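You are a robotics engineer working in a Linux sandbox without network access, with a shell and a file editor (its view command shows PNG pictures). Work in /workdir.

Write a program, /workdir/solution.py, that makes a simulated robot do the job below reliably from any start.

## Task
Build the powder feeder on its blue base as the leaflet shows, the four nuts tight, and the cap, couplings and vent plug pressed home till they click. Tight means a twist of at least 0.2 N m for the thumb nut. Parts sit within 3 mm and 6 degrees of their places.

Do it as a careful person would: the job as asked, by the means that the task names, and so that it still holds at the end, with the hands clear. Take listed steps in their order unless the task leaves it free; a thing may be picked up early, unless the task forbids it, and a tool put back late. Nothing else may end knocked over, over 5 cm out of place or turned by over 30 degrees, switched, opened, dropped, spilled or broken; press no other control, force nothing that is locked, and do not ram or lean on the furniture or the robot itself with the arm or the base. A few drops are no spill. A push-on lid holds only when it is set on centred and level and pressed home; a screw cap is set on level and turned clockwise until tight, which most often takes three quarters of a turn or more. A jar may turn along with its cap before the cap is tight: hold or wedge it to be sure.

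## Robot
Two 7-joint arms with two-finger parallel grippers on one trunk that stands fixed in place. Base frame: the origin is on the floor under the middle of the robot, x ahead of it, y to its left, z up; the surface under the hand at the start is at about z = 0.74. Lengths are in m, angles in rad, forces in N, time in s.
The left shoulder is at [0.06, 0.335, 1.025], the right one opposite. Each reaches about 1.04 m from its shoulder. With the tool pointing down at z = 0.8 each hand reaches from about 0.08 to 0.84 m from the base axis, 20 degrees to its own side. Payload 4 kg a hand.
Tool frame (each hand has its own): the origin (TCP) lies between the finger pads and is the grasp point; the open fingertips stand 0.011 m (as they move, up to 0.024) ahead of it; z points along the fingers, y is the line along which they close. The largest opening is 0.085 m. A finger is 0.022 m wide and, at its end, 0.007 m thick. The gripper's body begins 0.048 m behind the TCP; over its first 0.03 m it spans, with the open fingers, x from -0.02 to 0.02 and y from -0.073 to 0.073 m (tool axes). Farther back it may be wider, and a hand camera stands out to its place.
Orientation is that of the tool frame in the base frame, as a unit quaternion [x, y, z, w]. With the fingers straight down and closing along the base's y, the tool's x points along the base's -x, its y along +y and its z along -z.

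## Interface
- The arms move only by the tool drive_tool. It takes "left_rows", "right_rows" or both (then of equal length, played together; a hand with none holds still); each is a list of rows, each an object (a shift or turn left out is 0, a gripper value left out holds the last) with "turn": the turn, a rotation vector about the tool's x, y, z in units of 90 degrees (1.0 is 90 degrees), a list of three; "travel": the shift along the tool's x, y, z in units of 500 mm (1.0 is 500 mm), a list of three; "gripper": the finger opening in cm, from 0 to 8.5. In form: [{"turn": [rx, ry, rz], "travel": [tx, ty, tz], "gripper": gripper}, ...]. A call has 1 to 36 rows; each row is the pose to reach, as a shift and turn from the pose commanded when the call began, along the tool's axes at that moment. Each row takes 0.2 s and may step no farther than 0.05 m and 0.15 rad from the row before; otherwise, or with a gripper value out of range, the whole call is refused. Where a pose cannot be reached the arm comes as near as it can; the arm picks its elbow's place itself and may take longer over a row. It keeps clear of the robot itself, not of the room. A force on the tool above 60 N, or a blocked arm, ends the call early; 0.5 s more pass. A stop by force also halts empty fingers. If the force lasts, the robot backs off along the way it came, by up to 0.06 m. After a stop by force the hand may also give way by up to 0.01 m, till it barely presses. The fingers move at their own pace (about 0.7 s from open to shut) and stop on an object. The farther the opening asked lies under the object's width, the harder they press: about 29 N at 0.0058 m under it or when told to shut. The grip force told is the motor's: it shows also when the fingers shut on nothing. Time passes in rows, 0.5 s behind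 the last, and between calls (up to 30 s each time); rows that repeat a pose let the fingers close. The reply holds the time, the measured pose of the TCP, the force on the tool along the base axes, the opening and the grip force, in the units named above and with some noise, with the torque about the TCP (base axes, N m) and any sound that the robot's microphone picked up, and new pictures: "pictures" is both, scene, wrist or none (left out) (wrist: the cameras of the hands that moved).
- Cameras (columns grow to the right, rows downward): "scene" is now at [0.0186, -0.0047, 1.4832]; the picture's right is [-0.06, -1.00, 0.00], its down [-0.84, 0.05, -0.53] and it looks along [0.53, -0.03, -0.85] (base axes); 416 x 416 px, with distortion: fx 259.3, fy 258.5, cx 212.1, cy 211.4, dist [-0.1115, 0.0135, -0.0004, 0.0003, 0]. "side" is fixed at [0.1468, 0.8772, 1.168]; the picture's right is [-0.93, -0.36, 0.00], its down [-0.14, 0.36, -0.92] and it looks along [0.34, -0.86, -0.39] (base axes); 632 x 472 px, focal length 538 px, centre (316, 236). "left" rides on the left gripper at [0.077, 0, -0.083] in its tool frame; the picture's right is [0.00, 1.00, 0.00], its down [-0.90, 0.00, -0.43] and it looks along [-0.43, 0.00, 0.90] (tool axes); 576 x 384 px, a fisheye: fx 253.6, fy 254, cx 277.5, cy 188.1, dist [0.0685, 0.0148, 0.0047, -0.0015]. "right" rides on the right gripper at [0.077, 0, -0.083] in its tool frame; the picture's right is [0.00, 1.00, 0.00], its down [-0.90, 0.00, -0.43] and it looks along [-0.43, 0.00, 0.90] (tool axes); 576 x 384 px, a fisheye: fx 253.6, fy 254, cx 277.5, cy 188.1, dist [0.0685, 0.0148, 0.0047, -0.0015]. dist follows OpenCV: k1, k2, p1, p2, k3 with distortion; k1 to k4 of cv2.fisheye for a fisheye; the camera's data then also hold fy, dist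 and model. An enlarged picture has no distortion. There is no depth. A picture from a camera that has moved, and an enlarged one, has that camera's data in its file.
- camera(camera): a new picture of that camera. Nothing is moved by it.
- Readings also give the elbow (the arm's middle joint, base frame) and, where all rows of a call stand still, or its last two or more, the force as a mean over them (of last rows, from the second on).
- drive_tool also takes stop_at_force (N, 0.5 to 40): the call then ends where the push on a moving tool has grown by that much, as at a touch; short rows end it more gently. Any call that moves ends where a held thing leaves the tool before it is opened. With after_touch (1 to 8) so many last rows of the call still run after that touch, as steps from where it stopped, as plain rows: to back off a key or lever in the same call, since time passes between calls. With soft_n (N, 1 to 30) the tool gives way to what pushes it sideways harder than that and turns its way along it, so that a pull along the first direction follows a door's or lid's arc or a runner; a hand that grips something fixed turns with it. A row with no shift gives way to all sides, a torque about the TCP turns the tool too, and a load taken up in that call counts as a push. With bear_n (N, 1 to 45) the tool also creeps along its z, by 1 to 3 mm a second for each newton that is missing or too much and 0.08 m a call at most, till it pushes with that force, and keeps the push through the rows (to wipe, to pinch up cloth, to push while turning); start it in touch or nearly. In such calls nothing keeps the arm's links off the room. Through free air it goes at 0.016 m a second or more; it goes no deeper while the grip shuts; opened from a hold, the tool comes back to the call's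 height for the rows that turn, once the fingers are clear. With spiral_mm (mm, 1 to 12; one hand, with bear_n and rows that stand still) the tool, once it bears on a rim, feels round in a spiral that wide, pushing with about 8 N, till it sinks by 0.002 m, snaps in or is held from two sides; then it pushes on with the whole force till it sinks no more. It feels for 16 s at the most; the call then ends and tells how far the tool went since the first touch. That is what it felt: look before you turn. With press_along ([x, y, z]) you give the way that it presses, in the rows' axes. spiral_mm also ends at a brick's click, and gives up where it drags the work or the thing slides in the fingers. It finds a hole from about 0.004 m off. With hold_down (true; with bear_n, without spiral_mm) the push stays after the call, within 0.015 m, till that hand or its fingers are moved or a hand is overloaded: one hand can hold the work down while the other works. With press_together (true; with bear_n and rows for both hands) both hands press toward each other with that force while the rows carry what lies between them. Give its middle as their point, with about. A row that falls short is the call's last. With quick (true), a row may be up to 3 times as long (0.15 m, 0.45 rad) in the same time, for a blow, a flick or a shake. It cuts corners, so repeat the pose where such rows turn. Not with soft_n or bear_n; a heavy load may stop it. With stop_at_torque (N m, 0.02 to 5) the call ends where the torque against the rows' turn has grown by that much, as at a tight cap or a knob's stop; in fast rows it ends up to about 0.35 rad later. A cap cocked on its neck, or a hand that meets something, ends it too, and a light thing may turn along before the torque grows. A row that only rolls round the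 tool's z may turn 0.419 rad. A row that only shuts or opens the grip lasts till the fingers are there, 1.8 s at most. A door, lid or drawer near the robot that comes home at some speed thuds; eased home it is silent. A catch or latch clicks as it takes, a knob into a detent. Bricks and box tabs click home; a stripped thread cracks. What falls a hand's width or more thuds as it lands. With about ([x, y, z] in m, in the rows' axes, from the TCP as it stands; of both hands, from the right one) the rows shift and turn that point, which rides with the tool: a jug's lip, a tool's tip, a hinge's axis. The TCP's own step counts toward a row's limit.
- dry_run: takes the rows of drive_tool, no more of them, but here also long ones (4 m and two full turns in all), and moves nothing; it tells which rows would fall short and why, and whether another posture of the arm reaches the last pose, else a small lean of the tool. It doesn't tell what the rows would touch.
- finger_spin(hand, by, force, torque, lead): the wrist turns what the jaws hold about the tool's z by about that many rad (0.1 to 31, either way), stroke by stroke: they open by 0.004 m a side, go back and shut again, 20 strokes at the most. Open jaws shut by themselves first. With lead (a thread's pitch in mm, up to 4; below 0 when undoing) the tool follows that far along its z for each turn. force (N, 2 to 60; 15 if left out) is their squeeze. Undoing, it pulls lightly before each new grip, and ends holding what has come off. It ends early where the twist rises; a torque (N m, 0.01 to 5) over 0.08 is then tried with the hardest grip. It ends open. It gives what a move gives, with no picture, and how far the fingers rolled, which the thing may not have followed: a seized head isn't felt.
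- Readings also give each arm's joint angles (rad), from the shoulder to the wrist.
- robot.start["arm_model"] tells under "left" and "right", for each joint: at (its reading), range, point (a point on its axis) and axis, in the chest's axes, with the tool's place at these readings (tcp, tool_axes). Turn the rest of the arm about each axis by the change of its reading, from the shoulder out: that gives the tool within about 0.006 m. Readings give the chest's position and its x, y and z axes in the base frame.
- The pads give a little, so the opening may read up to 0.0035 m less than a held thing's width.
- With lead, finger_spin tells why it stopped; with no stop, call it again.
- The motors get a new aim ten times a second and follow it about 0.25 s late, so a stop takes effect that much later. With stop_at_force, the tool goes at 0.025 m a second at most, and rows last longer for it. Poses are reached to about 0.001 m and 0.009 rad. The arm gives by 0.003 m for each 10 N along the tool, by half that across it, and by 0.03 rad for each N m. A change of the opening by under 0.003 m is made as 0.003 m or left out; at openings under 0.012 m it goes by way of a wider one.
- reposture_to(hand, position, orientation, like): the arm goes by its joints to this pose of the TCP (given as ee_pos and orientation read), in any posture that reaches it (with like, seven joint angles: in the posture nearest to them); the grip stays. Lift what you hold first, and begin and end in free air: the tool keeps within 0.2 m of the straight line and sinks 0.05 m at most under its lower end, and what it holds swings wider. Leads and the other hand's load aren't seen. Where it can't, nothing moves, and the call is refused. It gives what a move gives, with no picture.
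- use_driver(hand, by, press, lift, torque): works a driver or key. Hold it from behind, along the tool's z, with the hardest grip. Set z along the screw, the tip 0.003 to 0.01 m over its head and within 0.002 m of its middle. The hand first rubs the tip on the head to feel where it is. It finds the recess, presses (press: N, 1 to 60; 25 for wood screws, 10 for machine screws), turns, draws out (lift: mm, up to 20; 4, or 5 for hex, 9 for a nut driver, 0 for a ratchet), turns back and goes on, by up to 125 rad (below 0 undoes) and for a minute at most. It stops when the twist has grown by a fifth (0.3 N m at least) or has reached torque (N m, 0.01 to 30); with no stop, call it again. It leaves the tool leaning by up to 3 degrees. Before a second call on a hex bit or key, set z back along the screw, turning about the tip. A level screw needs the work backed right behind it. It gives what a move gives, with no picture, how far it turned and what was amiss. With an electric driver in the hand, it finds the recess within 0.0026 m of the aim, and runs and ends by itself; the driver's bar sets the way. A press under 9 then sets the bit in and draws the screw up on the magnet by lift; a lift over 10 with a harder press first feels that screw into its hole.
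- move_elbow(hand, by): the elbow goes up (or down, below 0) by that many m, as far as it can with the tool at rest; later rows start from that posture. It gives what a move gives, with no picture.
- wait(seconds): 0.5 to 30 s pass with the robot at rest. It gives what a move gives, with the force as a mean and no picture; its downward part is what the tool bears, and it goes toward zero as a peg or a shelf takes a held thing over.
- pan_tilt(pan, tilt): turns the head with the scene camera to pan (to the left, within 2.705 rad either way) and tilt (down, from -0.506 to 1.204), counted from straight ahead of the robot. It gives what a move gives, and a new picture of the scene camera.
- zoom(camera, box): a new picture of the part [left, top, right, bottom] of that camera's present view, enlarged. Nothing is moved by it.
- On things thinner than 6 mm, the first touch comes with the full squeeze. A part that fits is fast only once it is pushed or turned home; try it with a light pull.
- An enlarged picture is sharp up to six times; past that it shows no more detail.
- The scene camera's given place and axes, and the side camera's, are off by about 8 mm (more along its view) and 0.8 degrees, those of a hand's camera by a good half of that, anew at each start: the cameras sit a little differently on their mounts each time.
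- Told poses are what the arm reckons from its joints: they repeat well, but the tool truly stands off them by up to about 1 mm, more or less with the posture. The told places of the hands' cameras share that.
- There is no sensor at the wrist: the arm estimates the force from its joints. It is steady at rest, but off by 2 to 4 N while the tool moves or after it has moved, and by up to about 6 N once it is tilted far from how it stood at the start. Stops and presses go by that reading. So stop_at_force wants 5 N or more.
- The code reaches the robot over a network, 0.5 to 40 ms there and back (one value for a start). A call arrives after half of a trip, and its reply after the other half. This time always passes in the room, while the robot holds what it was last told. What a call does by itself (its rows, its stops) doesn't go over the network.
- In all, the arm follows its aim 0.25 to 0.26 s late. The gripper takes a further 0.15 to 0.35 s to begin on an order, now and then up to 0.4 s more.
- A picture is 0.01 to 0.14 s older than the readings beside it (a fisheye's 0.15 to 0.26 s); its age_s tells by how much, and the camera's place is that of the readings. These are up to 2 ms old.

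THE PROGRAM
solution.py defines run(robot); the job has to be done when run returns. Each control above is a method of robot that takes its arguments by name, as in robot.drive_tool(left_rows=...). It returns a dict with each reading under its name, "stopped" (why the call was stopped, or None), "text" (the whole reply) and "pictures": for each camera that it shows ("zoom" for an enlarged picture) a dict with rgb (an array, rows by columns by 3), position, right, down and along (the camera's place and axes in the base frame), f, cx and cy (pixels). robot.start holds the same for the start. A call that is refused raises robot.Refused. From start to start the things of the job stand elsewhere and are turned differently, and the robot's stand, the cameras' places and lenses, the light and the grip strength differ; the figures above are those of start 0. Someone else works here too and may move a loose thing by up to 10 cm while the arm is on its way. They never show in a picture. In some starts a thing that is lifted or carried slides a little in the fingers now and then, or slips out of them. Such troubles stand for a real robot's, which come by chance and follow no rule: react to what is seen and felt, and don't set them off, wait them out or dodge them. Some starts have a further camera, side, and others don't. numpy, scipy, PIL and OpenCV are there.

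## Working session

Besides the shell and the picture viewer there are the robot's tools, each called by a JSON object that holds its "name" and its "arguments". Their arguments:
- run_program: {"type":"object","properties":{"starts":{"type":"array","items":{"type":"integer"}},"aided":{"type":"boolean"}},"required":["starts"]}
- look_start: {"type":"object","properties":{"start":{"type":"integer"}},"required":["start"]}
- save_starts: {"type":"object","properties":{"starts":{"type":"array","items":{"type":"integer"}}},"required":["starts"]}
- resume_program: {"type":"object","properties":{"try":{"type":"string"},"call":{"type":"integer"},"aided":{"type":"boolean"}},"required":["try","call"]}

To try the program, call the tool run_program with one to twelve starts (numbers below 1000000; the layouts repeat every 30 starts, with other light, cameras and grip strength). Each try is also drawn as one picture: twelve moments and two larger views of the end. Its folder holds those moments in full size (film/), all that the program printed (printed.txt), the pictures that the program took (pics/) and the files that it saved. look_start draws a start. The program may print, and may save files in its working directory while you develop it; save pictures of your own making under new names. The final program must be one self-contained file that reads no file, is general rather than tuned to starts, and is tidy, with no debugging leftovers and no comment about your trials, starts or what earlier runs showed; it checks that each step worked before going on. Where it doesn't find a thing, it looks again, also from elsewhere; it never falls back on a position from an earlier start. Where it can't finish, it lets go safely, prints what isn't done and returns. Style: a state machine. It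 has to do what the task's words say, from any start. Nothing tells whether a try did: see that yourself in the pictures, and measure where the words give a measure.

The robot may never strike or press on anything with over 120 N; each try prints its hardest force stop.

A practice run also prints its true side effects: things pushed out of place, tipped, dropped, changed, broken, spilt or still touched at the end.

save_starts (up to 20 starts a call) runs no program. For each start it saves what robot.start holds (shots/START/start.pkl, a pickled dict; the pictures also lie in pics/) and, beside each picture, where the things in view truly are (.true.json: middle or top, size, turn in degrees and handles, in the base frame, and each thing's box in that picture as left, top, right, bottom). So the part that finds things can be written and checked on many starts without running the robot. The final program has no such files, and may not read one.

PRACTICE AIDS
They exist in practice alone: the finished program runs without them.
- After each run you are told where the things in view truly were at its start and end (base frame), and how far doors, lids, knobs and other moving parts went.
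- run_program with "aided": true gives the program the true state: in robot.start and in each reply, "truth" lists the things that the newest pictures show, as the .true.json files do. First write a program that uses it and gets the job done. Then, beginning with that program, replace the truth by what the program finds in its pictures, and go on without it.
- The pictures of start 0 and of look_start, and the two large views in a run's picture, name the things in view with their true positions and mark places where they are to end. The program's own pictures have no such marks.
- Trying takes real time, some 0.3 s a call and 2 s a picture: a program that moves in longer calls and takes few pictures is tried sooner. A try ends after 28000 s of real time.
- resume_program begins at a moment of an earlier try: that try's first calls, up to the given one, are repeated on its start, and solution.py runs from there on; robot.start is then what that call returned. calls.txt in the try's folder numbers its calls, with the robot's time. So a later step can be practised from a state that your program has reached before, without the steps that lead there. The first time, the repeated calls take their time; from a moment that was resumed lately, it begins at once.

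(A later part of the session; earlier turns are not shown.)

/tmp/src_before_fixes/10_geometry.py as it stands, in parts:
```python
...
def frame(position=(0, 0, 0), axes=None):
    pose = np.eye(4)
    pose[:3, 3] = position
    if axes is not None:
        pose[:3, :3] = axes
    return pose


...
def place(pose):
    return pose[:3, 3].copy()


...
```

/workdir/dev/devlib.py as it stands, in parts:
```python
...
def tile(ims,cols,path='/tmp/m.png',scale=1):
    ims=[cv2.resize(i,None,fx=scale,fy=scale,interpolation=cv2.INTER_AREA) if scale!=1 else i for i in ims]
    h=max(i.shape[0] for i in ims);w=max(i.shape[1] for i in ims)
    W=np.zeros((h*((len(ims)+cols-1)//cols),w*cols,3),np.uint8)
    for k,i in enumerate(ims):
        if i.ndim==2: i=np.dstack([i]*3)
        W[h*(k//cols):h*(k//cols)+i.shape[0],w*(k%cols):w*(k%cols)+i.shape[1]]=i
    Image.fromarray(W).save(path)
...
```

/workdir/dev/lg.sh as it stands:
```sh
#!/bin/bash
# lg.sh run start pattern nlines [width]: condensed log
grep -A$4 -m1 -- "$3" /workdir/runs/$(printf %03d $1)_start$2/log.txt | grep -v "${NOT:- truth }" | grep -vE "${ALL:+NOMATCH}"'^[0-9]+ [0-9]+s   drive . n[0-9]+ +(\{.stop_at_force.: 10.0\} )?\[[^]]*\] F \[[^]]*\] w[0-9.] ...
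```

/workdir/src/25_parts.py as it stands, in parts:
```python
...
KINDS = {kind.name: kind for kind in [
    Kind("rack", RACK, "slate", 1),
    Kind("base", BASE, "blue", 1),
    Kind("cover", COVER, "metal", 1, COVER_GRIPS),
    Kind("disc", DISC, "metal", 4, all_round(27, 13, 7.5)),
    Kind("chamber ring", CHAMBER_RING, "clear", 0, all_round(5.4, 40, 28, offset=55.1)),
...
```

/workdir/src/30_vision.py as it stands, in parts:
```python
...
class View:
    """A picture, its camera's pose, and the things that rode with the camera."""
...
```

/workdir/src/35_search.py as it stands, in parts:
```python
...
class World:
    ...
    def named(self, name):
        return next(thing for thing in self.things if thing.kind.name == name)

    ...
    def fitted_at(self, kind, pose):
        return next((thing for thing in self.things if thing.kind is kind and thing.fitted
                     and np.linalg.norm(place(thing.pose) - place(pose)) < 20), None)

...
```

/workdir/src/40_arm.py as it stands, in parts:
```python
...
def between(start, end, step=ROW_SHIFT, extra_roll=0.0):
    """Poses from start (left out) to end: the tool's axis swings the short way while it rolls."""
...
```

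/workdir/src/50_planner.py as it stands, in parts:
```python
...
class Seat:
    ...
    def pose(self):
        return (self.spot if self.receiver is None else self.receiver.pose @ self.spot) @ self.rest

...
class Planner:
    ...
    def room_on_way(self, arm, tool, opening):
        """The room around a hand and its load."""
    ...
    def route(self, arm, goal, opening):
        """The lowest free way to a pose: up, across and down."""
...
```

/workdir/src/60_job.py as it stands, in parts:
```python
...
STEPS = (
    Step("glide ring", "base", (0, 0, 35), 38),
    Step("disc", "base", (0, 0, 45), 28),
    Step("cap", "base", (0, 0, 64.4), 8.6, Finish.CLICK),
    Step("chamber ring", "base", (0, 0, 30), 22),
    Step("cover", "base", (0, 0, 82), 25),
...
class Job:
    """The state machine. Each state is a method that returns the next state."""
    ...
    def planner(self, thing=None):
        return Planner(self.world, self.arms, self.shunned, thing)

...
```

```bash
cd /workdir; cat dev/devlib.py; cat dev/t_plan.py; grep -n "^86[0-5]" runs/019_start35/calls.txt | cut -c1-600
```

```text
import glob,pickle,sys,os,time
from PIL import Image
for _f in sorted(glob.glob('/workdir/src/[0-9]*.py')):
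    exec(compile(open(_f).read(),_f,'exec'))
np.set_printoptions(precision=2,suppress=True,linewidth=160)
def tile(ims,cols,path='/tmp/m.png',scale=1):
    ims=[cv2.resize(i,None,fx=scale,fy=scale,interpolation=cv2.INTER_AREA) if scale!=1 else i for i in ims]
    h=max(i.shape[0] for i in ims);w=max(i.shape[1] for i in ims)
    W=np.zeros((h*((len(ims)+cols-1)//cols),w*cols,3),np.uint8)
    for k,i in enumerate(ims):
        if i.ndim==2: i=np.dstack([i]*3)
        W[h*(k//cols):h*(k//cols)+i.shape[0],w*(k%cols):w*(k%cols)+i.shape[1]]=i
    Image.fromarray(W).save(path)
def label(im,t,y=16):
    im=np.ascontiguousarray(im).copy(); cv2.putText(im,str(t),(4,y),0,.55,(0,0,0),3); cv2.putText(im,str(t),(4,y),0,.55,(255,255,0),1); return im
def draw(view,things,others=(),up=1,col=True):
    im=cv2.resize(view.rgb,None,fx=up,fy=up,interpolation=cv2.INTER_CUBIC) if up!=1 else view.rgb.copy()
    for m,p in things:
        o=Outline(view,m,p,[t for t in things if t[0] is not m or t[1] is not p]+list(others))
        if not len(o): continue
        off,w=o.offsets(3)
        for u,a,b in zip(o.uv,off,w):
            c=(0,255,0) if b>0.2 and abs(a)<1.3 else (255,0,255)
            if up==1: im[int(u[1]),int(u[0])]=c
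            else: cv2.circle(im,(int(u[0]*up),int(u[1]*up)),1,c,-1)
    return im
def ortho(view,pose,half,res,z=0):
    g=np.arange(-half,half,res)+res/2
    xx,yy=np.meshgrid(g,-g)
    return sample(view.rgb,view.project(apply(pose,np.dstack([xx,yy,np.full_like(xx,z)]))))
from scipy.spatial import cKDTree
def fit_dims(build,P,pose,views,spread=(3,3,0,0,0,.1),reaches=(2,1.5,1,1,.7,.5,.4,.3,.3),sp=2.0,fixed=(),others=(),vfree=0.15):
    "P: dict of params; each view gets a little own shift"
    P=dict(P); names=[n for n in P if n not in fixed]; n=len(names); nv=len(views)
    S=np.r_[spread,[sp]*n,[vfree]*(3*nv)]; tot=np.zeros(len(S)); dv=np.zeros((nv,3))
    for reach in reaches:
        m=build(**P); ms=[build(**{**P,k:P[k]+1e-4}) for k in names]
        rows=[];offs=[];ws=[]
        for iv,v in enumerate(views):
            pv=shift(*dv[iv])@pose
            o=Outline(v,m,pv,others)
            if len(o)<5: continue
            px=max(reach*o.scale,1.5); a,w=o.offsets(px)
            eye=apply(inverse(pv),v.eye); L=m.edges(eye,5.0/o.scale)[0]; idx=cKDTree(L).query(o.local)[1]
            sl=o.slopes(place(pv)); J=np.zeros((len(o),n+3*nv))
            for j,mm in enumerate(ms):
                L2=mm.edges(eye,5.0/o.scale)[0]
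                if len(L2)!=len(L): continue
                J[:,j]=(((L2[idx]-L[idx])/1e-4)@pose[:3,:3].T*sl[:,:3]).sum(1)
            J[:,n+3*iv:n+3*iv+3]=sl[:,:3]
            rows.append(np.hstack([sl,J])*S/px);offs.append(a/px);ws.append(w)
        ch=robust_step(np.vstack(rows),np.concatenate(offs),np.concatenate(ws),tot); tot+=ch; ch=ch*S
        pose=moved(pose,ch[:6]); dv+=ch[6+n:].reshape(-1,3)
        for j,k in enumerate(names): P[k]+=ch[6+j]
    m=build(**P)
    print({k:round(float(x),2) for k,x in P.items()},place(pose),round(heading(pose)/DEG,2),'sup',np.array([support(m,shift(*d)@pose,[v],others) for v,d in zip(views,dv)]))
    return P,pose,m,dv
import json
def load_view(run,n,mount=None,riders=()):
    f=glob.glob(f'/workdir/runs/{run:03d}_*/pics/{n:03d}_zoom.png')[0]
    d=json.load(open(f[:-3]+'json')); d['rgb']=np.array(Image.open(f).convert('RGB'))
    return View(d,TOLD_MOUNT if mount is None else mount,riders)
def load_survey(s,run=15):
    d=pickle.load(open(f'/workdir/runs/{run:03d}_start{s}/survey.pkl','rb')); V=[]
    for x in d['views']:
        v=View.__new__(View); v.__dict__.update(x); v.riders=[(finger_shadow(x['opening']),v.tool)]; V.append(v)
    for h in('left','right'):
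        W=[v for v in V if v.side==h]; w=wood_tint(W)
        for v in W: v.wood=w
    return V
def truth(s):
    return json.load(open(glob.glob(f'/workdir/shots/{s%30}/pics/*scene.true.json')[0]))['things']

def mosaic(V,fn=lambda v:v.rgb,res=1.5,z=740,div=1):
    xx,yy=np.meshgrid(np.arange(1050,150,-res),np.arange(750,-750,-res),indexing='ij'); P=np.dstack([xx,yy,np.full_like(xx,z)]).reshape(-1,3)
    acc=None; ws=np.zeros(len(P))+1e-12
    for v in V:
        k=v.shows(P); d=unit(P[k]-v.eye); w=(-d[:,2])**40
        val=sample(fn(v),v.project(P[k])/div).reshape(k.sum(),-1)
        if acc is None: acc=np.zeros((len(P),val.shape[1]))
        acc[k]+=val*w[:,None]; ws[k]+=w
    return (acc/ws[:,None]).reshape(xx.shape+(-1,))
TNAME={'feeder drive base':'base','glide ring':'glide ring','metering disc':'disc','chamber ring':'chamber ring','chamber cover':'cover','white spreader shoe':'white shoe','black suction shoe':'black shoe','hopper funnel':'funnel','stirrer cone':'stirrer','sight tube':'sight tube','powder sieve':'sieve','hopper lid':'lid','red hub cap':'cap','thumb nut':'nut'}
def stations_of(V):
    S=[]
    for v in V:
        if S and np.linalg.norm(S[-1][0].eye-v.eye)<5: S[-1].append(v)
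        else: S.append([v])
    return [Station(x) for x in S]
"""offline: ideal robot, no vision; checks that plans, viewpoints and routes exist"""
exec(open('/workdir/dev/devlib.py').read())
cv2.setNumThreads(1)
class Fake:
    class Refused(Exception): pass
    def __init__(s): s.start=pickle.load(open('/workdir/shots/0/start.pkl','rb'))
T=[0]
def drive(self,path,opening=None,**o):
    prev=self.pose
    for p in path:
        c=inverse(prev)@p
        assert np.linalg.norm(place(c))<47 and np.linalg.norm(rotvec(c))<.135,(place(c),rotvec(c))
        u=self.usual_joints(p); u[6]=self.joints[6]+wrap(u[6]-self.joints[6]); self.joints=u; prev=p
        if abs(u[6])>3.0: print('   ROLL',u[6])
    self.pose=path[-1]; T[0]+=.2*len(path)+.5
    if opening is not None: self.opening=opening
    return True
def repost(s,p): s.pose=p; s.joints=s.usual_joints(p); T[0]+=4; return True
Arm.reposture=repost; Arm.twisted=property(lambda s: RNG.random()<.3); RNG=np.random.default_rng(0)
Arm.drive=drive; Arm.swivel=lambda s:.2
def set_opening(s,o): s.opening=o if o else JOB.hop.hold.width-1; T[0]+=1.5
Arm.set_opening=set_opening
def press(s,*a,**k): s.clicked=True
Arm.press=press
def desc(a,p):
    return 'd%.0f t%.0f s%.2f'%(np.linalg.norm(a.to_wrist(p)),np.sign(p[2,0])*angle_between(p[:3,2],-Z)/DEG,a.strain(p))
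class J(Job):
    def survey(s):
        P,s.world.extent,s.world.leaflet=pickle.load(open(f'/workdir/dev/worlds/{S}.pkl','rb'))
        for i,t in enumerate(s.world.things):
            if P[i] is not None: t.pose,t.lost=P[i],False
        for a in s.arms: a.reposture(a.parked)
        for t in s.world.missing():
            t.pose=level(s.planner(t).free_spots[-1]); t.lost=False
        s.surveyed=True; return State.CHOOSE
    def adopt(s,hop,state):
        r=Job.adopt(s,hop,state); h=s.hop; pl=s.planner(h.thing); w=h.hold.width
        rooms=pl.room_at_work(h.take,w+4),pl.room_at_work(h.put,w+4)
        line=f'  {h.thing.kind.name:15s} {h.arm.side[0]} {h.seat.finish.name:8s}{"rack" if h.seat.receiver is s.world.rack else "":4s} c{h.cost:.1f} hc{h.hold.cost:.1f} w{w:.0f} | {desc(h.arm,h.take)} room {rooms[0]:.0f} | {desc(h.arm,h.put)} room {rooms[1]:.0f}'
        s.n+=1
        if VERB or h.cost>(6.5 if h.seat.finish is Finish.PARK else 4) : print(line)
        return r
    n=0
    def inspect(s):
        h=s.hop; o=min(h.hold.width+14,WIDEST); s.go(s.arm,s.planner().viewpoint(s.arm,h.take,h.thing.middle,o,h.thing),o); return State.PICK
    def pick(s):
        h=s.hop; d=h.thing.heights[1]-apply(h.take,finger_shadow(h.hold.width).corners)[:,2].min()
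        s.go(s.arm,raised(h.take,d+HOVER),s.planner(h.thing).opening_for(h.take,h.hold.width)); s.sink(h.take,(0,)); s.arm.set_opening(0)
        h.thing.held=True; s.note_load(h.hold.held); s.arm.move(raised(s.arm.pose,35)); return State.ALIGN
    def align(s):
        a,seat=s.arm,s.hop.seat; o=None if a.load else s.hop.hold.width+10
        if seat.receiver: s.go(a,s.planner().viewpoint(a,s.hover(),seat.mouth,o or a.opening,seat.receiver),o)
        s.go(a,s.hover(),o); return State.INSERT if a.load else State.SCREW
    def screw(s): s.hop.thing.fitted=True; s.hop.thing.pose=s.hop.seat.pose; return State.RELEASE
    def verify(s):
        s.hop.thing.fitted=True; s.steps.pop(0); s.setbacks=0; s.shunned=[]; return State.CHOOSE
VERB=sys.argv[1]=='v'
for S in map(int,sys.argv[2:]):
    t0=time.time(); T[0]=0; print('==',S); JOB=J(Fake()); JOB.run(); print('   hops',JOB.n,'cpu %.0f'%(time.time()-t0),'sim %.0f'%T[0],flush=True)
860:860 1760.1 s drive_tool
861:861 1761.1 s wait
862:862 1761.1 s zoom
863:863 1781.4 s drive_tool
864:864 1782.5 s wait
865:865 1782.5 s zoom
```

```bash
cd /workdir; ls runs/019_start35/pics | wc -l; ls runs/019_start35/pics | tail -5; grep -c zoom runs/019_start35/calls.txt; head -862 runs/019_start35/calls.txt | grep -c zoom; sed -n 1085,1110p runs/019_start35/log.txt | cut -c1-250; grep "found" runs/019_start35/log.txt | head -30
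```

```text
678
993_zoom.png
994_zoom.json
994_zoom.png
995_zoom.json
995_zoom.png
335
291
835 1731s INSPECT lid cpu 101 swivel 4 39
836 1736s   drive r n20  [ 624.3 -384.1  811.6] F [ 1.1 -1.6  0.5] w70.8 g0 j [-0.7  1.1 -1.   1.3  0.6  1.1  1.4] 
838 1737s  inspect lid sup 0.70 [ 624.75 -283.62  740.46] z-axis[0. 0.] yaw 90.0 eye 173
838 1737s  inspect lid sup 0.70 [ 624.75 -283.62  740.46] z-axis[0. 0.] yaw 90.0 eye 173
838 1737s PICK lid cpu 102 swivel 4 49
839 1739s   drive r n3  [ 624.9 -287.2  796.1] F [ 0.8 -0.7  0.5] w70.8 g0 j [-0.5  1.1 -1.   1.4  0.6  1.   1.2] 
841 1740s  confirm lid sup 0.69 [ 624.68 -283.53  740.26] z-axis[0. 0.] yaw 90.0 eye 158
842 1741s   drive r n4 {'stop_at_force': 10.0} [ 624.4 -287.1  785.3] F [ 2.   0.8 -0.2] w70.8 g0 j [-0.5  1.1 -0.9  1.4  0.6  1.   1.2] 
843 1743s   drive r n5 {'stop_at_force': 10.0} [ 624.7 -286.9  772.4] F [ 0.9 -0.6 -0.1] w70.8 g0 j [-0.5  1.1 -0.9  1.4  0.6  1.   1.2] 
843 1743s  sink left 0.4 xy [0.02 0.29] rot [ 0.   -0.27 -0.  ]
844 1744s   drive r n1  [ 624.6 -287.   772.5] F [ 0.7 -0.8 -0.5] w55.2 g31 j [-0.5  1.1 -0.9  1.4  0.6  1.   1.2] 
846 1745s  load [-0.19 -0.03  0.27] [-0.07  0.28  0.12]
847 1746s    truth hopper lid [ 625. -284.  785. -126.    0.]
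847 1746s   drive r n3  [ 624.7 -286.6  807. ] F [-0.1  0.  -0.3] w55.2 g31 j [-0.5  1.1 -1.   1.4  0.6  1.   1.2] 
847 1746s ALIGN lid cpu 102 swivel 4 47
848 1749s    truth hopper lid [ 568.   47.  986. -172.    0.]
848 1749s   drive r n11  [ 566.1   44.7 1008.5] F [ 0.4  0.1 -2.2] w55.2 g32 j [ 0.3  0.7 -0.7  1.2  0.5  1.1 -0.2] 
850 1750s  align sieve sup 0.83 [641.16 113.3  927.03] z-axis[0. 0.] yaw 43.2 eye 183
851 1752s    truth hopper lid [ 641.  113.  971. -172.    0.]
851 1752s   drive r n3  [638.4 111.4 993.1] F [ 0.7 -0.3 -1.8] w55.2 g32 j [ 0.4  0.9 -0.6  0.7  0.5  1.3 -0.1] 
853 1753s  measure_load lid sup 0.72 [641.21 112.89 961.11] z-axis[-0.31 -0.35] yaw 43.2 eye 135
853 1753s  measure_load lid sup 0.72 [641.27 112.94 961.14] z-axis[-0.45 -0.48] yaw 43.2 eye 135
853 1753s  load [ 0.14 -0.01  0.03] [-0.01  0.51 -0.  ]
854 1753s  confirm sieve sup 0.59 [641.13 113.28 927.13] z-axis[0. 0.] yaw 43.2 eye 167
854 1753s INSERT lid cpu 103 swivel 4 31
855 1754s    truth hopper lid [ 641.  113.  964. -172.    1.]
81 80s  found rack 0.93 [ 705.02 -110.95  751.75] lean 0 yaw 0
81 80s  found base 0.79 [609.72  95.82 793.06] lean 0 yaw -91
81 80s  found cover 0.76 [544.15 289.22 756.  ] lean 0 yaw 177
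81 80s  found disc 0.92 [489.9  539.45 749.5 ] lean 0 yaw 84
81 80s  found chamber ring 0.85 [704.38 302.75 766.  ] lean 0 yaw 0
81 80s  found lid 0.64 [ 624.53 -283.1   750.  ] lean 0 yaw -0
81 80s  found sieve 0.39 [ 869.32 -273.31  750.  ] lean 180 yaw 180
81 80s  found funnel 0.72 [ 784.95 -131.91  768.  ] lean 0 yaw 0
81 80s  found glide ring 0.75 [654.81 446.55 745.  ] lean 0 yaw -0
81 80s  found sight tube 0.77 [685.01 621.53 768.  ] lean 0 yaw 0
81 80s  found white shoe 0.84 [737.63  56.03 767.21] lean 0 yaw 12
81 80s  found black shoe 0.74 [ 484.77 -160.31  767.21] lean 0 yaw 5
81 80s  found stirrer 0.78 [770.34 157.43 776.5 ] lean 0 yaw -0
81 80s  found green coupling 0.65 [ 452.88 -243.48  747.97] lean 90 yaw -108
81 80s  found yellow coupling 0.71 [514.52 -34.31 747.97] lean 90 yaw -61
81 80s  found nut 0.84 [489.29 184.47 747.5 ] lean 0 yaw -0
81 80s  found nut 0.82 [ 571.79 -148.1   747.5 ] lean 0 yaw -0
81 80s  found nut 0.81 [487.1   32.79 747.5 ] lean 0 yaw -0
81 80s  found nut 0.80 [570.19 -82.34 747.5 ] lean 0 yaw -0
81 80s  found cap 0.75 [455.62 -80.77 747.2 ] lean 0 yaw -0
81 80s  found vent plug 0.72 [618.69 -55.17 748.94] lean 90 yaw 69
893 1834s  found vent plug 0.56 [613.2   71.7  853.88] lean 90 yaw 1
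909 1883s  found vent plug 0.52 [720.61 -30.84 772.6 ] lean 90 yaw -121
933 1935s  found vent plug 0.53 [605.52  31.67 777.5 ] lean 90 yaw 179
943 1972s  found vent plug 0.56 [623.81  31.81 748.94] lean 90 yaw 178
```

```bash
cd /workdir; cat > /tmp/r35.py <<'E'
exec(open('/workdir/dev/devlib.py').read())
class Fake:
    class Refused(Exception): pass
    def __init__(s): s.start=pickle.load(open('/workdir/shots/0/start.pkl','rb'))
job=Job(Fake()); w=job.world
P,w.extent,w.leaflet=pickle.load(open('/workdir/runs/019_start35/world.pkl','rb'))
for i,t in enumerate(w.things):
    t.pose,t.lost=P[i],False
done=set()
for st in STEPS[:-1]:
    rec=w.named(st.receiver); pose=rec.pose@frame(st.spot)
    if w.fitted_at(KINDS[st.part],pose): continue
    t=next(t for t in w.things if t.kind.name==st.part and not t.fitted); t.pose=pose; t.fitted=True
print(place(w.named('lid').pose))
d=json.load(open('/workdir/runs/019_start35/pics/863_zoom.json')) if os.path.exists('/workdir/runs/019_start35/pics/863_zoom.json') else None
print([f for f in sorted(os.listdir('/workdir/runs/019_start35/pics')) if f.startswith('86')])
def tool(n):
    d=json.load(open(f'/workdir/runs/019_start35/pics/{n}_zoom.json')); d['rgb']=np.zeros((4,4,3),np.uint8); return View(d).tool
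for f in sorted(os.listdir('/workdir/runs/019_start35/pics')):
    if f.endswith('json') and f[:2] in ('85','86','87'): print(f, place(tool(f.split('_')[0])))
E
python /tmp/r35.py
```

```text
[640.15 112.65 938.13]
['860_zoom.json', '860_zoom.png', '863_zoom.json', '863_zoom.png', '868_zoom.json', '868_zoom.png']
850_zoom.json [638.03 113.39 972.03]
854_zoom.json [ 790.45 -350.98  795.01]
860_zoom.json [ 772.6  -222.41  799.65]
863_zoom.json [ 859.71 -278.39  797.4 ]
868_zoom.json [ 859.22 -278.38  775.03]
873_zoom.json [560.96  39.19 986.02]
876_zoom.json [638.39 107.63 985.76]
877_zoom.json [638.37 107.62 985.66]
```

```bash
cd /workdir; cat >> /tmp/r35.py <<'E'
fs=sorted(int(f.split('_')[0]) for f in os.listdir('/workdir/runs/019_start35/pics') if f.endswith('zoom.json'))
a,b=tool('%03d'%fs[290]),tool('%03d'%fs[291]); print(fs[290],place(a),place(b))
arm=job.arms[1]; a[:3,3]=[638.8,111.1,995.3]; b[:3,3]=[584.7,-139.4,823.9]
arm.pose=a; arm.joints=np.array([0.5,0.9,-0.6,0.7,0.5,1.3,-0.1]); arm.opening=70.4
pl=job.planner()
path=pl.route(arm,b,70.4)
for p in [a]+path: print(place(p), p[:3,2], p[:3,1], 'room70 %.1f room32 %.1f'%(pl.room_on_way(arm,p,70.4),pl.room_on_way(arm,p,32)))
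for p in between(a,path[0],3)+between(path[0],path[1],3): print('   ',place(p),'room70 %.1f room50 %.1f room32 %.1f'%(pl.room_on_way(arm,p,70.4),pl.room_on_way(arm,p,50),pl.room_on_way(arm,p,32)))
E
python /tmp/r35.py | tail -48
```

```text
[640.15 112.65 938.13]
['860_zoom.json', '860_zoom.png', '863_zoom.json', '863_zoom.png', '868_zoom.json', '868_zoom.png']
850_zoom.json [638.03 113.39 972.03]
854_zoom.json [ 790.45 -350.98  795.01]
860_zoom.json [ 772.6  -222.41  799.65]
863_zoom.json [ 859.71 -278.39  797.4 ]
868_zoom.json [ 859.22 -278.38  775.03]
873_zoom.json [560.96  39.19 986.02]
876_zoom.json [638.39 107.63 985.76]
877_zoom.json [638.37 107.62 985.66]
912 [639.22 109.65 995.29] [ 585.05 -140.36  824.39]
[638.8 111.1 995.3] [ 0.22  0.21 -0.95] [ 0.69 -0.73 -0.  ] room70 20.2 room32 11.5
[638.8 111.1 995.3] [ 0.15  0.14 -0.98] [ 0.69 -0.73 -0.  ] room70 21.1 room32 12.0
[621.87  98.3  986.87] [ 0.07  0.07 -0.99] [ 0.69 -0.73 -0.  ] room70 15.6 room32 5.1
[612.3   68.45 969.65] [ 0. -0. -1.] [ 0.72 -0.69  0.  ] room70 19.3 room32 12.8
[625.42  54.51 962.18] [ 0. -0. -1.] [ 0.76 -0.66  0.  ] room70 15.6 room32 15.0
[620.77  27.6  946.5 ] [ 0. -0. -1.] [ 0.79 -0.62  0.  ] room70 25.0 room32 25.0
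[614.76  -0.23 930.23] [ 0. -0. -1.] [ 0.82 -0.58  0.  ] room70 25.0 room32 25.0
[608.74 -28.07 913.97] [ 0. -0. -1.] [ 0.85 -0.53  0.  ] room70 25.0 room32 25.0
[602.73 -55.9  897.7 ] [ 0. -0. -1.] [ 0.87 -0.49  0.  ] room70 25.0 room32 25.0
[596.72 -83.73 881.43] [ 0. -0. -1.] [ 0.9  -0.45  0.  ] room70 25.0 room32 25.0
[ 590.71 -111.57  865.17] [ 0. -0. -1.] [ 0.92 -0.4   0.  ] room70 25.0 room32 25.0
[ 584.7 -139.4  848.9] [ 0.03  0.08 -1.  ] [ 0.94 -0.35 -0.  ] room70 25.0 room32 25.0
[ 584.7 -139.4  848.9] [ 0.06  0.16 -0.99] [ 0.94 -0.35 -0.  ] room70 25.0 room32 25.0
[ 584.7 -139.4  848.9] [ 0.06  0.16 -0.99] [ 0.94 -0.35 -0.  ] room70 25.0 room32 25.0
[ 584.7 -139.4  823.9] [ 0.06  0.16 -0.99] [ 0.94 -0.35 -0.  ] room70 25.0 room32 25.0
    [638.8 111.1 995.3] room70 21.1 room50 14.4 room32 12.0
    [636.68 109.5  994.25] room70 20.6 room50 13.4 room32 11.0
    [634.57 107.9  993.19] room70 20.1 room50 12.5 room32 10.0
    [632.45 106.3  992.14] room70 19.5 room50 11.8 room32 9.1
    [630.33 104.7  991.09] room70 18.8 room50 11.3 room32 8.1
    [628.22 103.1  990.03] room70 18.1 room50 10.6 room32 7.2
    [626.1  101.5  988.98] room70 17.3 room50 10.0 room32 6.5
    [623.98  99.9  987.93] room70 16.4 room50 9.2 room32 5.9
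    [621.87  98.3  986.87] room70 15.6 room50 8.4 room32 5.1
```

```bash
cd /workdir; NOT='truth thumb' ALL=1 dev/lg.sh 19 38 ">> glide" 75 210
```

```text
99 95s >> glide ring r SET c0.7 hc0.1 w44 | d659 t10 s0.46 room 25 | d576 t10 s0.00 room 17
100 127s drive l n7 [ 420.1 599.4 1029.9] F [ 0.6 -3. 0.1] w85.3 g0 
101 133s drive r n24 [380.6 201.3 806.9] F [-2.8 0.2 -1.5] w58.0 g0 
102 135s drive r n4 [380.5 201.6 934. ] F [-0.7 0.2 -1.5] w58.0 g0 
103 138s repos r n0 [382.4 201.9 934.5] F [-1.9 0.6 -1.6] w58.0 g0 
104 140s drive r n4 [382.9 203.1 807.5] F [-1. 0.2 -1.8] w58.0 g0 
106 141s inspect glide ring sup 0.84 [386.24 292.3 739.62] z-axis[0. 0.] yaw 90.0 eye 171
107 142s drive r n3 [386.8 289.7 787.7] F [-1.1 -0.2 -1.2] w58.0 g0 
109 144s confirm glide ring sup 0.80 [386.25 292.37 739.45] z-axis[0. 0.] yaw 90.0 eye 160
110 145s drive r n4 sf [386.6 290.5 776.4] F [-1.4 -0.2 -1.3] w58.0 g0 
111 146s drive r n4 sf [386.1 289.8 764.1] F [-1.9 -0.1 0. ] w58.0 g0 
111 146s sink left -0.4 xy [-0.15 -0.13] rot [-0.15 0.06 -0.09]
112 148s drive r n1 [386.4 290. 764.3] F [-2.1 0.4 -0.9] w42.9 g35 
114 149s load [ 0.16 -0.02 0.08] [-0.11 -0.15 -0.32]
115 150s truth glide ring [386. 293. 780. -48. 0.]
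115 150s drive r n3 [386.2 289.7 799.4] F [-1.4 -0.1 -1.9] w42.9 g35 
116 155s truth glide ring [ 581. -137. 856. -48. 0.]
116 155s drive r n20 [ 581.1 -140.3 875.2] F [-1. 0.7 -1.6] w42.9 g35 
119 156s align base sup 0.75 [584.87 -50.75 739.43] z-axis[0. 0.] yaw -90.1 eye 238
120 157s truth glide ring [585. -50. 832. -46. 0.]
120 157s drive r n3 [585. -53.2 851.8] F [-0.7 -0.5 -0.8] w42.9 g34 
122 158s measure_load glide ring sup 0.84 [584.78 -50.68 827.09] z-axis[0.05 1.04] yaw 90.0 eye 139
122 158s measure_load glide ring sup 0.85 [584.78 -50.6 827.25] z-axis[0.06 0.94] yaw 90.0 eye 138
122 158s load [-0.05 0.01 -0.03] [ 0.01 -1.02 -0. ]
124 158s confirm base sup 0.75 [584.87 -50.69 739.4 ] z-axis[0. 0.] yaw -90.1 eye 221
125 160s truth glide ring [585. -51. 824. -46. 3.]
125 160s drive r n3 sf [585.4 -54.3 844.3] F [-0.5 0.4 -0.1] w42.3 g34 
126 161s truth glide ring [585. -50. 821. -46. 3.]
126 161s drive r n1 sf [584.5 -53.7 841.7] F [-0.8 0. -1. ] w42.3 g34 
127 162s truth glide ring [585. -50. 819. -46. 3.]
127 162s drive r n1 sf [585.1 -53.7 839.3] F [-1.2 1.1 -0.9] w42.3 g33 
128 164s truth glide ring [585. -50. 780. -46. 0.]
128 164s drive r n14 sf [584.8 -54.1 812.4] F [-2.5 0.7 -1.1] w31.9 g0 stopped in row 10 (right hand): the held thing left the tool; the commanded pose is now the measured one
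128 164s sink left 12.9 xy [-0.13 -0.34] rot [-0.13 0.03 0.16]
130 165s measure_load glide ring sup 0.22 [584.76 -50.79 787.13] z-axis[-0.05 0.23] yaw 89.8 eye 139
130 165s measure_load glide ring sup 0.61 [584.81 -50.65 774.77] z-axis[-0.02 4.84] yaw 89.9 eye 150
130 165s load [-2.11 0.1 12.16] [-0. -4.85 0. ]
131 166s drive r n2 sf [584.9 -56. 811.8] F [ 0. 3. -1.2] w9.6 g35 
131 166s sink left 0.4 xy [0.06 1.2 ] rot [-0.17 0.32 -0.11]
131 166s !!! SETBACK INSERT glide ring the glide ring slipped out of the fingers
132 167s truth feeder drive base [580. -71. 793. -90. 0.]
132 167s truth glide ring [581. -53. 780. -46. 0.]
132 167s drive r n5 [586.1 -56.3 863.8] F [-0.7 0. -0.8] w0.0 g26 stopped in row 5 (right hand): the held thing left the tool; the commanded pose is now the measured one
133 171s drive r n13 [ 545.9 -49.4 1049.9] F [-1.7 0.4 -0.3] w85.3 g0 
139 184s drive r n16 [ 419.9 -600.1 1030.6] F [-1.9 -0.4 -1.4] w85.3 g0 
140 188s drive l n17 [ 559.1 10.3 1049.6] F [-0.4 -0.3 1.5] w85.3 g0 
146 203s drive l n17 [ 421.7 599.2 1028.7] F [0.2 0.7 0.8] w85.3 g0 
147 206s drive r n13 [ 368.4 -139.6 1049.6] F [-1.1 -0.8 -0.9] w85.3 g0 
153 213s drive r n7 [ 612.2 -140.6 1035.3] F [-2.3 -0.5 -0.1] w85.3 g0 
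159 219s drive r n5 [ 560.2 -284.7 1050.3] F [-1. 0.3 0.1] w85.3 g0 
165 226s drive r n10 [ 418.5 -600. 1030.2] F [-0.7 0.1 -0.4] w85.3 g0 
166 231s drive l n18 [ 653.9 12.3 1036. ] F [ 1. -0.2 0.9] w85.3 g0 
167 233s drive l n1 [ 650.5 9. 1035.3] F [ 0.6 -0.4 1.8] w85.3 g0 
173 240s drive l n11 [ 290.5 11.5 1048.7] F [-1.2 -0.6 0.8] w85.3 g0 
179 245s drive l n5 [ 369. 160.5 1049.2] F [ 0.7 -2.6 1.1] w85.3 g0 
185 252s drive l n7 [ 611.1 160. 1034.6] F [-1.4 -1.1 0.4] w85.3 g0 
191 261s drive l n14 [ 420. 599.7 1028.9] F [ 0.2 -1.3 0.4] w85.3 g0 
192 265s drive r n11 [ 651.2 -285.8 1035.3] F [-1.5 -0.5 0. ] w85.3 g0 
198 272s drive r n11 [ 291.2 -284.1 1050.4] F [-1.3 0.3 -0.5] w85.3 g0 
199 272s drive r n1 [ 291.3 -283.3 1050.4] F [-1.6 0.1 -0.6] w85.3 g0 
200 280s repos r n0 [ 291. -284.8 1050. ] F [-0.7 0.1 -0.5] w85.3 g0 
201 280s drive r n1 [ 291.1 -284.9 1050.1] F [-0.6 0.3 -0.5] w85.3 g0 
207 287s drive r n10 [ 417.6 -600.4 1030. ] F [-1.1 -0.8 0.1] w85.3 g0 
208 290s drive l n9 [ 559.6 315.2 1050. ] F [ 0.2 0.1 -0.1] w85.3 g0 
214 298s drive l n9 [ 419.4 600.9 1030. ] F [ 0.9 -3.2 -0.3] w85.3 g0 
215 300s drive r n5 [ 370.5 -430.5 1049. ] F [-0.6 -1.9 -0.5] w85.3 g0 
216 301s drive r n1 [ 370.2 -429.9 1048.9] F [-0.2 -1.5 -0.5] w85.3 g0 
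217 304s repos r n0 [ 369. -430.3 1050.2] F [-0.8 -0.9 0. ] w85.3 g0 
218 305s drive r n1 [ 368.9 -430.4 1050.1] F [-0.8 -0.9 -0.1] w85.3 g0 
```

```bash
cd /workdir; grep -n "vent plug" runs/019_start41/log.txt | grep -v "CHOOSE\|SEARCH\|RECOVER" | head -40 | cut -c1-200
```

```text
57:99 96s  found vent plug 0.69 [ 288.94 -235.68  748.94] lean 90 yaw 171
1088:860 1725s >> vent plug l PARK rack c4.8 hc0.7 w18 | d547 t-30 s0.32 room 25 | d660 t60 s0.34 room 15
1089:860 1725s INSPECT vent plug cpu 103 swivel 21 4
1093:865 1739s  inspect vent plug sup 0.92 [ 300.58 -237.23  748.82] z-axis[-56.87   7.  ] yaw 173.1 eye 171
1094:865 1739s PICK vent plug cpu 103 swivel 42 -9
1096:868 1742s  confirm vent plug sup 0.02 [ 300.6  -237.24  748.79] z-axis[-56.86   7.04] yaw 173.1 eye 161
1097:868 1742s  confirm vent plug sup 0.02 [ 300.6  -237.24  748.79] z-axis[-56.86   7.04] yaw 173.1 eye 161
1098:868 1742s !!! SETBACK PICK vent plug the vent plug has moved
1102:869 1744s >> vent plug l PARK rack c4.9 hc0.7 w18 | d553 t-30 s0.35 room 25 | d660 t60 s0.35 room 15
1103:869 1744s INSPECT vent plug cpu 105 swivel 42 -9
1105:872 1747s  inspect vent plug sup 0.03 [ 299.73 -240.56  748.88] z-axis[-51.86  24.36] yaw 155.0 eye 170
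1106:872 1747s  inspect vent plug sup 0.03 [ 299.73 -240.56  748.88] z-axis[-51.86  24.36] yaw 155.0 eye 170
1107:872 1747s !!! SETBACK INSPECT vent plug the vent plug is not where it was
1136:942 1859s  found vent plug 0.59 [471.28  22.78 777.04] lean 90 yaw 13
1138:942 1859s >> vent plug r PARK  c9.4 hc2.0 w23 | d554 t-0 s0.00 room 11 | d591 t-0 s0.01 room 25
1139:942 1859s INSPECT vent plug cpu 179 swivel 0 35
1142:946 1899s  inspect vent plug sup 0.32 [461.34  18.58 777.02] z-axis[56.37 10.27] yaw 10.1 eye 165
1143:946 1899s  inspect vent plug sup 0.32 [461.41  18.79 774.05] z-axis[56.41 10.02] yaw 10.9 eye 168
1144:946 1899s !!! SETBACK INSPECT vent plug the vent plug is not where it was
1206:1125 2125s  found vent plug 0.47 [473.61   4.67 777.09] lean 90 yaw -169
1208:1125 2125s >> vent plug r PARK  c10.1 hc2.2 w24 | d657 t-30 s0.14 room 9 | d553 t-30 s0.02 room 25
1209:1125 2125s INSPECT vent plug cpu 287 swivel 29 6
1212:1129 2165s  inspect vent plug sup 0.20 [485.86   8.99 777.  ] z-axis[-56.86   7.04] yaw 173.0 eye 195
1213:1129 2165s  inspect vent plug sup 0.28 [485.49   7.47 768.47] z-axis[-56.85  -7.11] yaw 7.4 eye 203
1214:1129 2165s !!! SETBACK INSPECT vent plug the vent plug is not where it was
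1223:1149 2199s  found vent plug 0.54 [ 522.21 -226.53  774.89] lean 0 yaw -0
1225:1149 2199s >> vent plug r CLICK  c0.1 hc0.0 w18 | d485 t0 s0.19 room 16 | d546 t0 s0.00 room 25
1226:1149 2199s INSPECT vent plug cpu 308 swivel 20 4
1229:1153 2213s  inspect vent plug sup 0.46 [ 528.64 -232.53  763.46] z-axis[0. 0.] yaw 30.0 eye 175
1230:1153 2213s  inspect vent plug sup 0.42 [ 528.09 -233.22  757.47] z-axis[0. 0.] yaw 30.0 eye 181
1231:1153 2213s PICK vent plug cpu 308 swivel 10 14
1233:1156 2216s  confirm vent plug sup 0.26 [ 528.71 -232.4   762.61] z-axis[0. 0.] yaw 30.0 eye 168
1234:1156 2216s  confirm vent plug sup 0.48 [ 529.   -233.05  753.07] z-axis[0. 0.] yaw 30.0 eye 177
1241:1163 2224s !!! SETBACK PICK vent plug the fingers did not close on the vent plug
1245:1164 2226s >> vent plug r CLICK  c0.0 hc0.0 w18 | d488 t0 s0.21 room 24 | d546 t0 s0.00 room 25
1246:1164 2226s INSPECT vent plug cpu 308 swivel 10 15
1248:1167 2228s  inspect vent plug sup 0.39 [ 530.02 -232.85  753.9 ] z-axis[0. 0.] yaw 60.0 eye 175
1249:1167 2228s  inspect vent plug sup 0.71 [ 527.66 -233.28  776.56] z-axis[0. 0.] yaw 60.0 eye 153
1250:1167 2228s PICK vent plug cpu 309 swivel 10 20
1252:1170 2232s  confirm vent plug sup 0.11 [ 527.66 -233.28  776.63] z-axis[0. 0.] yaw 60.0 eye 169
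```

```bash
cd /workdir; NOT='truth thumb' ALL=1 dev/lg.sh 19 41 ">> vent" 24 210; ls runs/019_start41 | grep -E "_(865|868|872)_"; grep -n -i "vent\|floor\|drop" runs/019_start41/printed.txt | head -20
```

```text
860 1725s >> vent plug l PARK rack c4.8 hc0.7 w18 | d547 t-30 s0.32 room 25 | d660 t60 s0.34 room 15
861 1730s drive r n15 [ 421.5 -600.4 1031. ] F [ 1.5 -0.3 -1.8] w70.5 g0 
862 1736s drive l n22 [343.4 -13.8 903.3] F [-0.7 0.3 -0.7] w32.4 g0 
863 1738s drive l n9 [ 315.1 -238.5 856.1] F [-1.2 2.8 0.4] w32.4 g0 
865 1739s inspect vent plug sup 0.92 [ 300.58 -237.23 748.82] z-axis[-56.87 7. ] yaw 173.1 eye 171
866 1741s drive l n3 [ 272.1 -234.5 797.8] F [-0.8 2.6 0.7] w32.4 g0 heard: thud, thud, thud
868 1742s confirm vent plug sup 0.02 [ 300.6 -237.24 748.79] z-axis[-56.86 7.04] yaw 173.1 eye 161
868 1742s confirm vent plug sup 0.02 [ 300.6 -237.24 748.79] z-axis[-56.86 7.04] yaw 173.1 eye 161
868 1742s !!! SETBACK PICK vent plug the vent plug has moved
869 1744s drive l n3 [ 272.2 -234.9 827.2] F [-0.5 2.3 0.2] w32.4 g0 
869 1744s >> vent plug l PARK rack c4.9 hc0.7 w18 | d553 t-30 s0.35 room 25 | d660 t60 s0.35 room 15
870 1746s drive l n2 [ 314.9 -238.9 857. ] F [-0.9 0.9 0. ] w32.4 g0 
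872 1747s inspect vent plug sup 0.03 [ 299.73 -240.56 748.88] z-axis[-51.86 24.36] yaw 155.0 eye 170
872 1747s inspect vent plug sup 0.03 [ 299.73 -240.56 748.88] z-axis[-51.86 24.36] yaw 155.0 eye 170
872 1747s !!! SETBACK INSPECT vent plug the vent plug is not where it was
873 1748s drive l n3 [ 314.6 -239. 887.3] F [-0.3 2.5 -1.4] w32.4 g0 
874 1754s drive l n23 [ 256.5 -236.8 1030.8] F [-0.4 0.8 0.6] w85.3 g0 
d_0206_865_inspect_ventplug.jpg
d_0207_868_confirm_ventplug.jpg
d_0208_868_confirm_ventplug.jpg
d_0209_872_inspect_ventplug.jpg
d_0210_872_inspect_ventplug.jpg
1:Setback in pick: the vent plug has moved
2:Setback in inspect: the vent plug is not where it was
3:Setback in inspect: the vent plug is not where it was
4:Setback in search: not found: vent plug
5:Setback in inspect: the vent plug is not where it was
6:Setback in pick: the fingers did not close on the vent plug
7:Setback in pick: the vent plug has moved
8:Setback in pick: the vent plug has moved
9:Setback in pick: the vent plug has moved
10:Not done: vent plug
```

```bash
cd /workdir; python - <<'E'
exec(open('/workdir/dev/devlib.py').read())
d='runs/019_start41/'
ims=[np.array(Image.open(d+f).convert('RGB')) for f in ['d_0206_865_inspect_ventplug.jpg','d_0207_868_confirm_ventplug.jpg','d_0209_872_inspect_ventplug.jpg']]
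print([i.shape for i in ims])
ims.append(np.array(Image.open('shots/11/pics/000_scene.png').convert('RGB')))
tile(ims,4,scale=.7)
P,ext,lf=pickle.load(open(d+'world.pkl','rb')); print(ext)
E
ls runs/019_start41/film; grep -n "found" runs/019_start41/log.txt | head -22
```

```text
[(576, 576, 3), (576, 576, 3), (576, 576, 3)]
(array([ 201., -696.], dtype=float32), array([897., 597.], dtype=float32))
00_0s.png
01_39s.png
02_74s.png
03_165s.png
04_235s.png
05_329s.png
06_659s.png
07_1041s.png
08_1376s.png
09_1693s.png
10_1992s.png
11_2253s.png
38:99 96s  found rack 0.93 [ 505.07 -312.5   751.75] lean 0 yaw -0
39:99 96s  found base 0.81 [484.56 -58.2  793.06] lean 0 yaw 101
40:99 96s  found cover 0.83 [292.7   72.08 756.  ] lean 0 yaw -92
41:99 96s  found disc 0.88 [292.6  258.55 749.5 ] lean 0 yaw 35
42:99 96s  found chamber ring 0.85 [543.16 188.4  766.  ] lean 0 yaw -0
43:99 96s  found lid 0.70 [ 715.13 -356.99  750.  ] lean 0 yaw -0
44:99 96s  found sieve 0.70 [ 631.48 -196.54  750.  ] lean 0 yaw 0
45:99 96s  found funnel 0.75 [ 309.52 -482.8   768.  ] lean 0 yaw 0
46:99 96s  found glide ring 0.75 [518.84 343.06 745.  ] lean 0 yaw 0
47:99 96s  found sight tube 0.67 [362.73 402.01 768.  ] lean 0 yaw -0
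48:99 96s  found white shoe 0.84 [ 627.86 -333.99  767.21] lean 0 yaw 103
49:99 96s  found black shoe 0.95 [ 543.96 -476.31  767.21] lean 0 yaw 63
50:99 96s  found stirrer 0.83 [ 262.11 -120.12  776.5 ] lean 0 yaw -0
51:99 96s  found green coupling 0.72 [ 480.61 -502.51  747.97] lean 90 yaw -34
52:99 96s  found yellow coupling 0.55 [ 375.72 -337.91  747.97] lean 90 yaw 106
53:99 96s  found nut 0.89 [334.09 -67.7  747.5 ] lean 0 yaw -0
54:99 96s  found nut 0.86 [ 302.79 -385.15  747.5 ] lean 0 yaw -0
55:99 96s  found nut 0.84 [ 306.81 -175.88  747.5 ] lean 0 yaw 0
56:99 96s  found cap 0.78 [603.18  76.01 747.2 ] lean 0 yaw 0
57:99 96s  found vent plug 0.69 [ 288.94 -235.68  748.94] lean 90 yaw 171
58:99 96s  found nut 0.83 [ 372.88 -330.89  747.5 ] lean 0 yaw 0
1136:942 1859s  found vent plug 0.59 [471.28  22.78 777.04] lean 90 yaw 13
```

View /tmp/m.png

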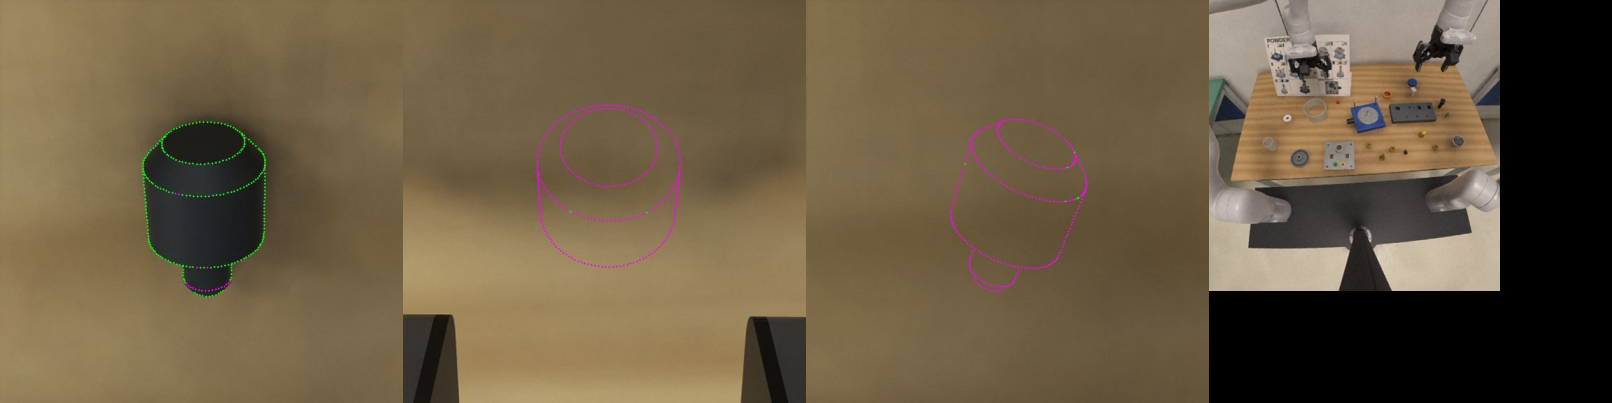

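View /workdir/runs/019_start41/film.png

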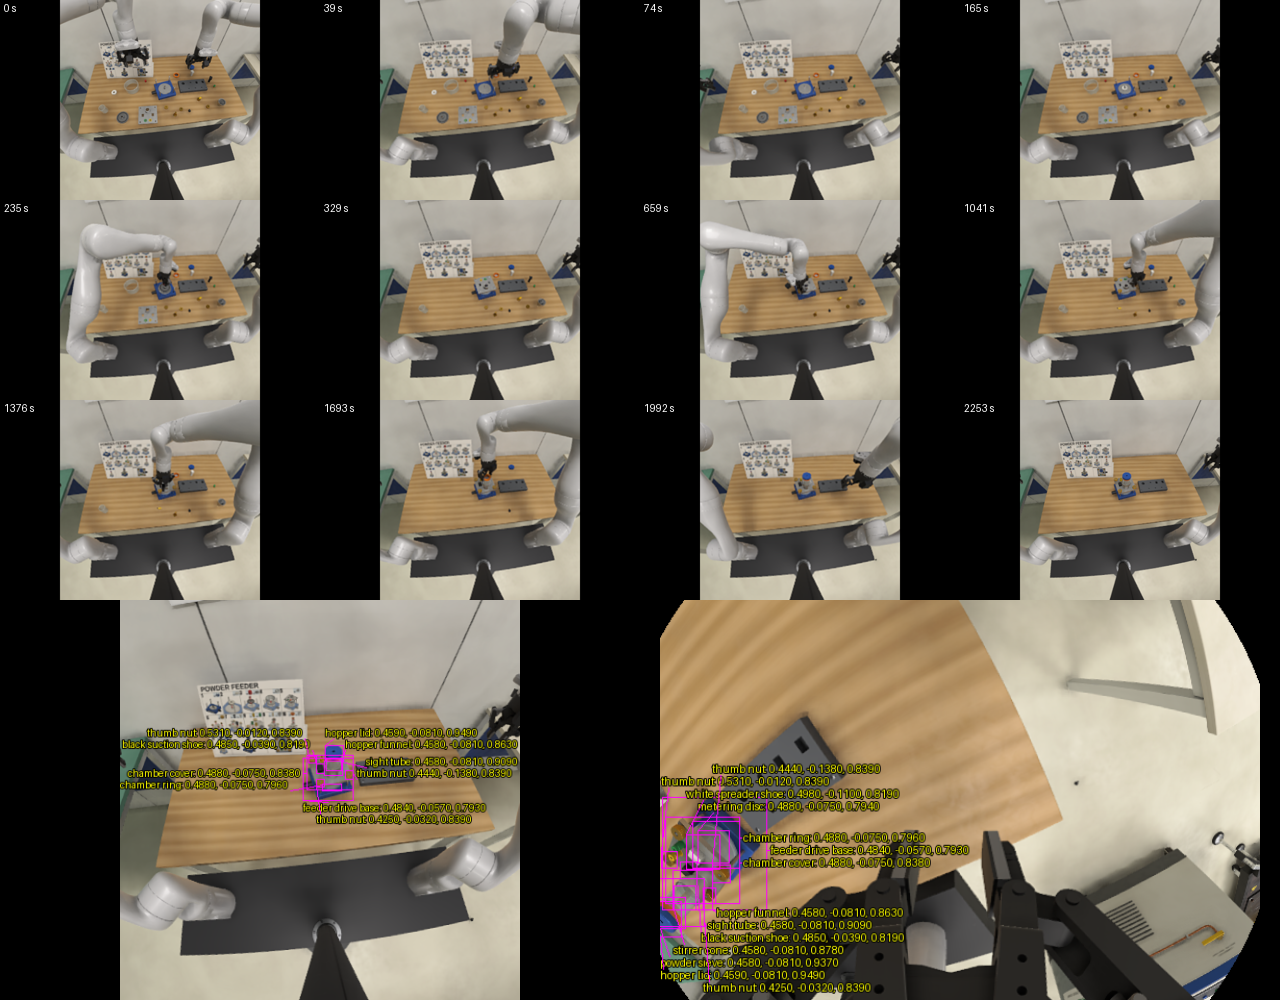

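```bash
cd /workdir; NOT='truth thumb' ALL=1 dev/lg.sh 19 32 ">> chamber ring" 30 210; grep -l "has moved\|not where it was" runs/*/printed.txt
```

```text
189 218s >> chamber ring l SET c2.0 hc0.0 w5 | d574 t0 s0.00 room 25 | d536 t0 s0.00 room 16
190 223s drive l n10 [534.8 300.9 848. ] F [-0.4 0.3 0.5] w20.0 g0 
193 224s inspect chamber ring sup 0.02 [612.93 282.76 739.73] z-axis[0. 0.] yaw -15.0 eye 192
193 224s inspect chamber ring sup 0.03 [608.19 281.75 739.28] z-axis[0. 0.] yaw -15.0 eye 192
193 224s !!! SETBACK INSPECT chamber ring the chamber ring is not where it was
194 226s drive l n3 [534.9 301.4 879. ] F [-1.7 -0.7 0. ] w20.0 g0 
195 227s drive l n5 [ 572.5 282.7 1050. ] F [0. 0.4 0.8] w85.3 g0 
200 228s found chamber ring 0.75 [667.49 334.42 766. ] lean 0 yaw -0
200 228s >> chamber ring l SET c2.0 hc0.0 w5 | d618 t0 s0.00 room 25 | d536 t0 s0.00 room 16
201 233s drive l n6 [589.3 333.1 847.1] F [-0.1 -0.8 0.7] w19.2 g0 
204 234s inspect chamber ring sup 0.78 [668.08 335.21 739.42] z-axis[0. 0.] yaw -0.0 eye 192
205 235s drive l n3 [667.9 390.9 828.7] F [-1.3 0.3 0.3] w19.2 g0 
208 236s confirm chamber ring sup 0.61 [668.01 335.05 739.62] z-axis[0. 0.] yaw -0.0 eye 199
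209 238s drive l n4 sf [667.8 390.6 819.3] F [-1.7 0.1 1. ] w19.2 g0 
210 240s drive l n8 sf [668.3 390.1 795.2] F [0.1 0.7 1.7] w19.2 g0 
210 240s sink left -0.7 xy [ 0.29 -0.05] rot [ 0.34 -0.23 -0. ]
211 241s drive l n1 [668.1 390.4 796.4] F [ 0.2 -0.1 0.5] w5.7 g34 
213 242s load [-0.11 -0.29 0.32] [0.1 0.09 0.01]
214 243s truth chamber ring [ 668. 336. 801. -117. 0.]
214 243s drive l n3 [668.1 390.9 831.5] F [ 0.4 0.3 -2.6] w5.7 g34 
215 248s truth chamber ring [ 475. 24. 842. -102. 0.]
215 248s drive l n18 [460.4 76.7 872.5] F [-0.1 1. 0.7] w5.7 g34 
218 249s align base sup 0.78 [535.15 99.76 739.84] z-axis[0. 0.] yaw -90.0 eye 217
runs/017_start11/printed.txt
runs/017_start12/printed.txt
runs/017_start14/printed.txt
runs/019_start32/printed.txt
runs/019_start35/printed.txt
runs/019_start38/printed.txt
runs/019_start41/printed.txt
```

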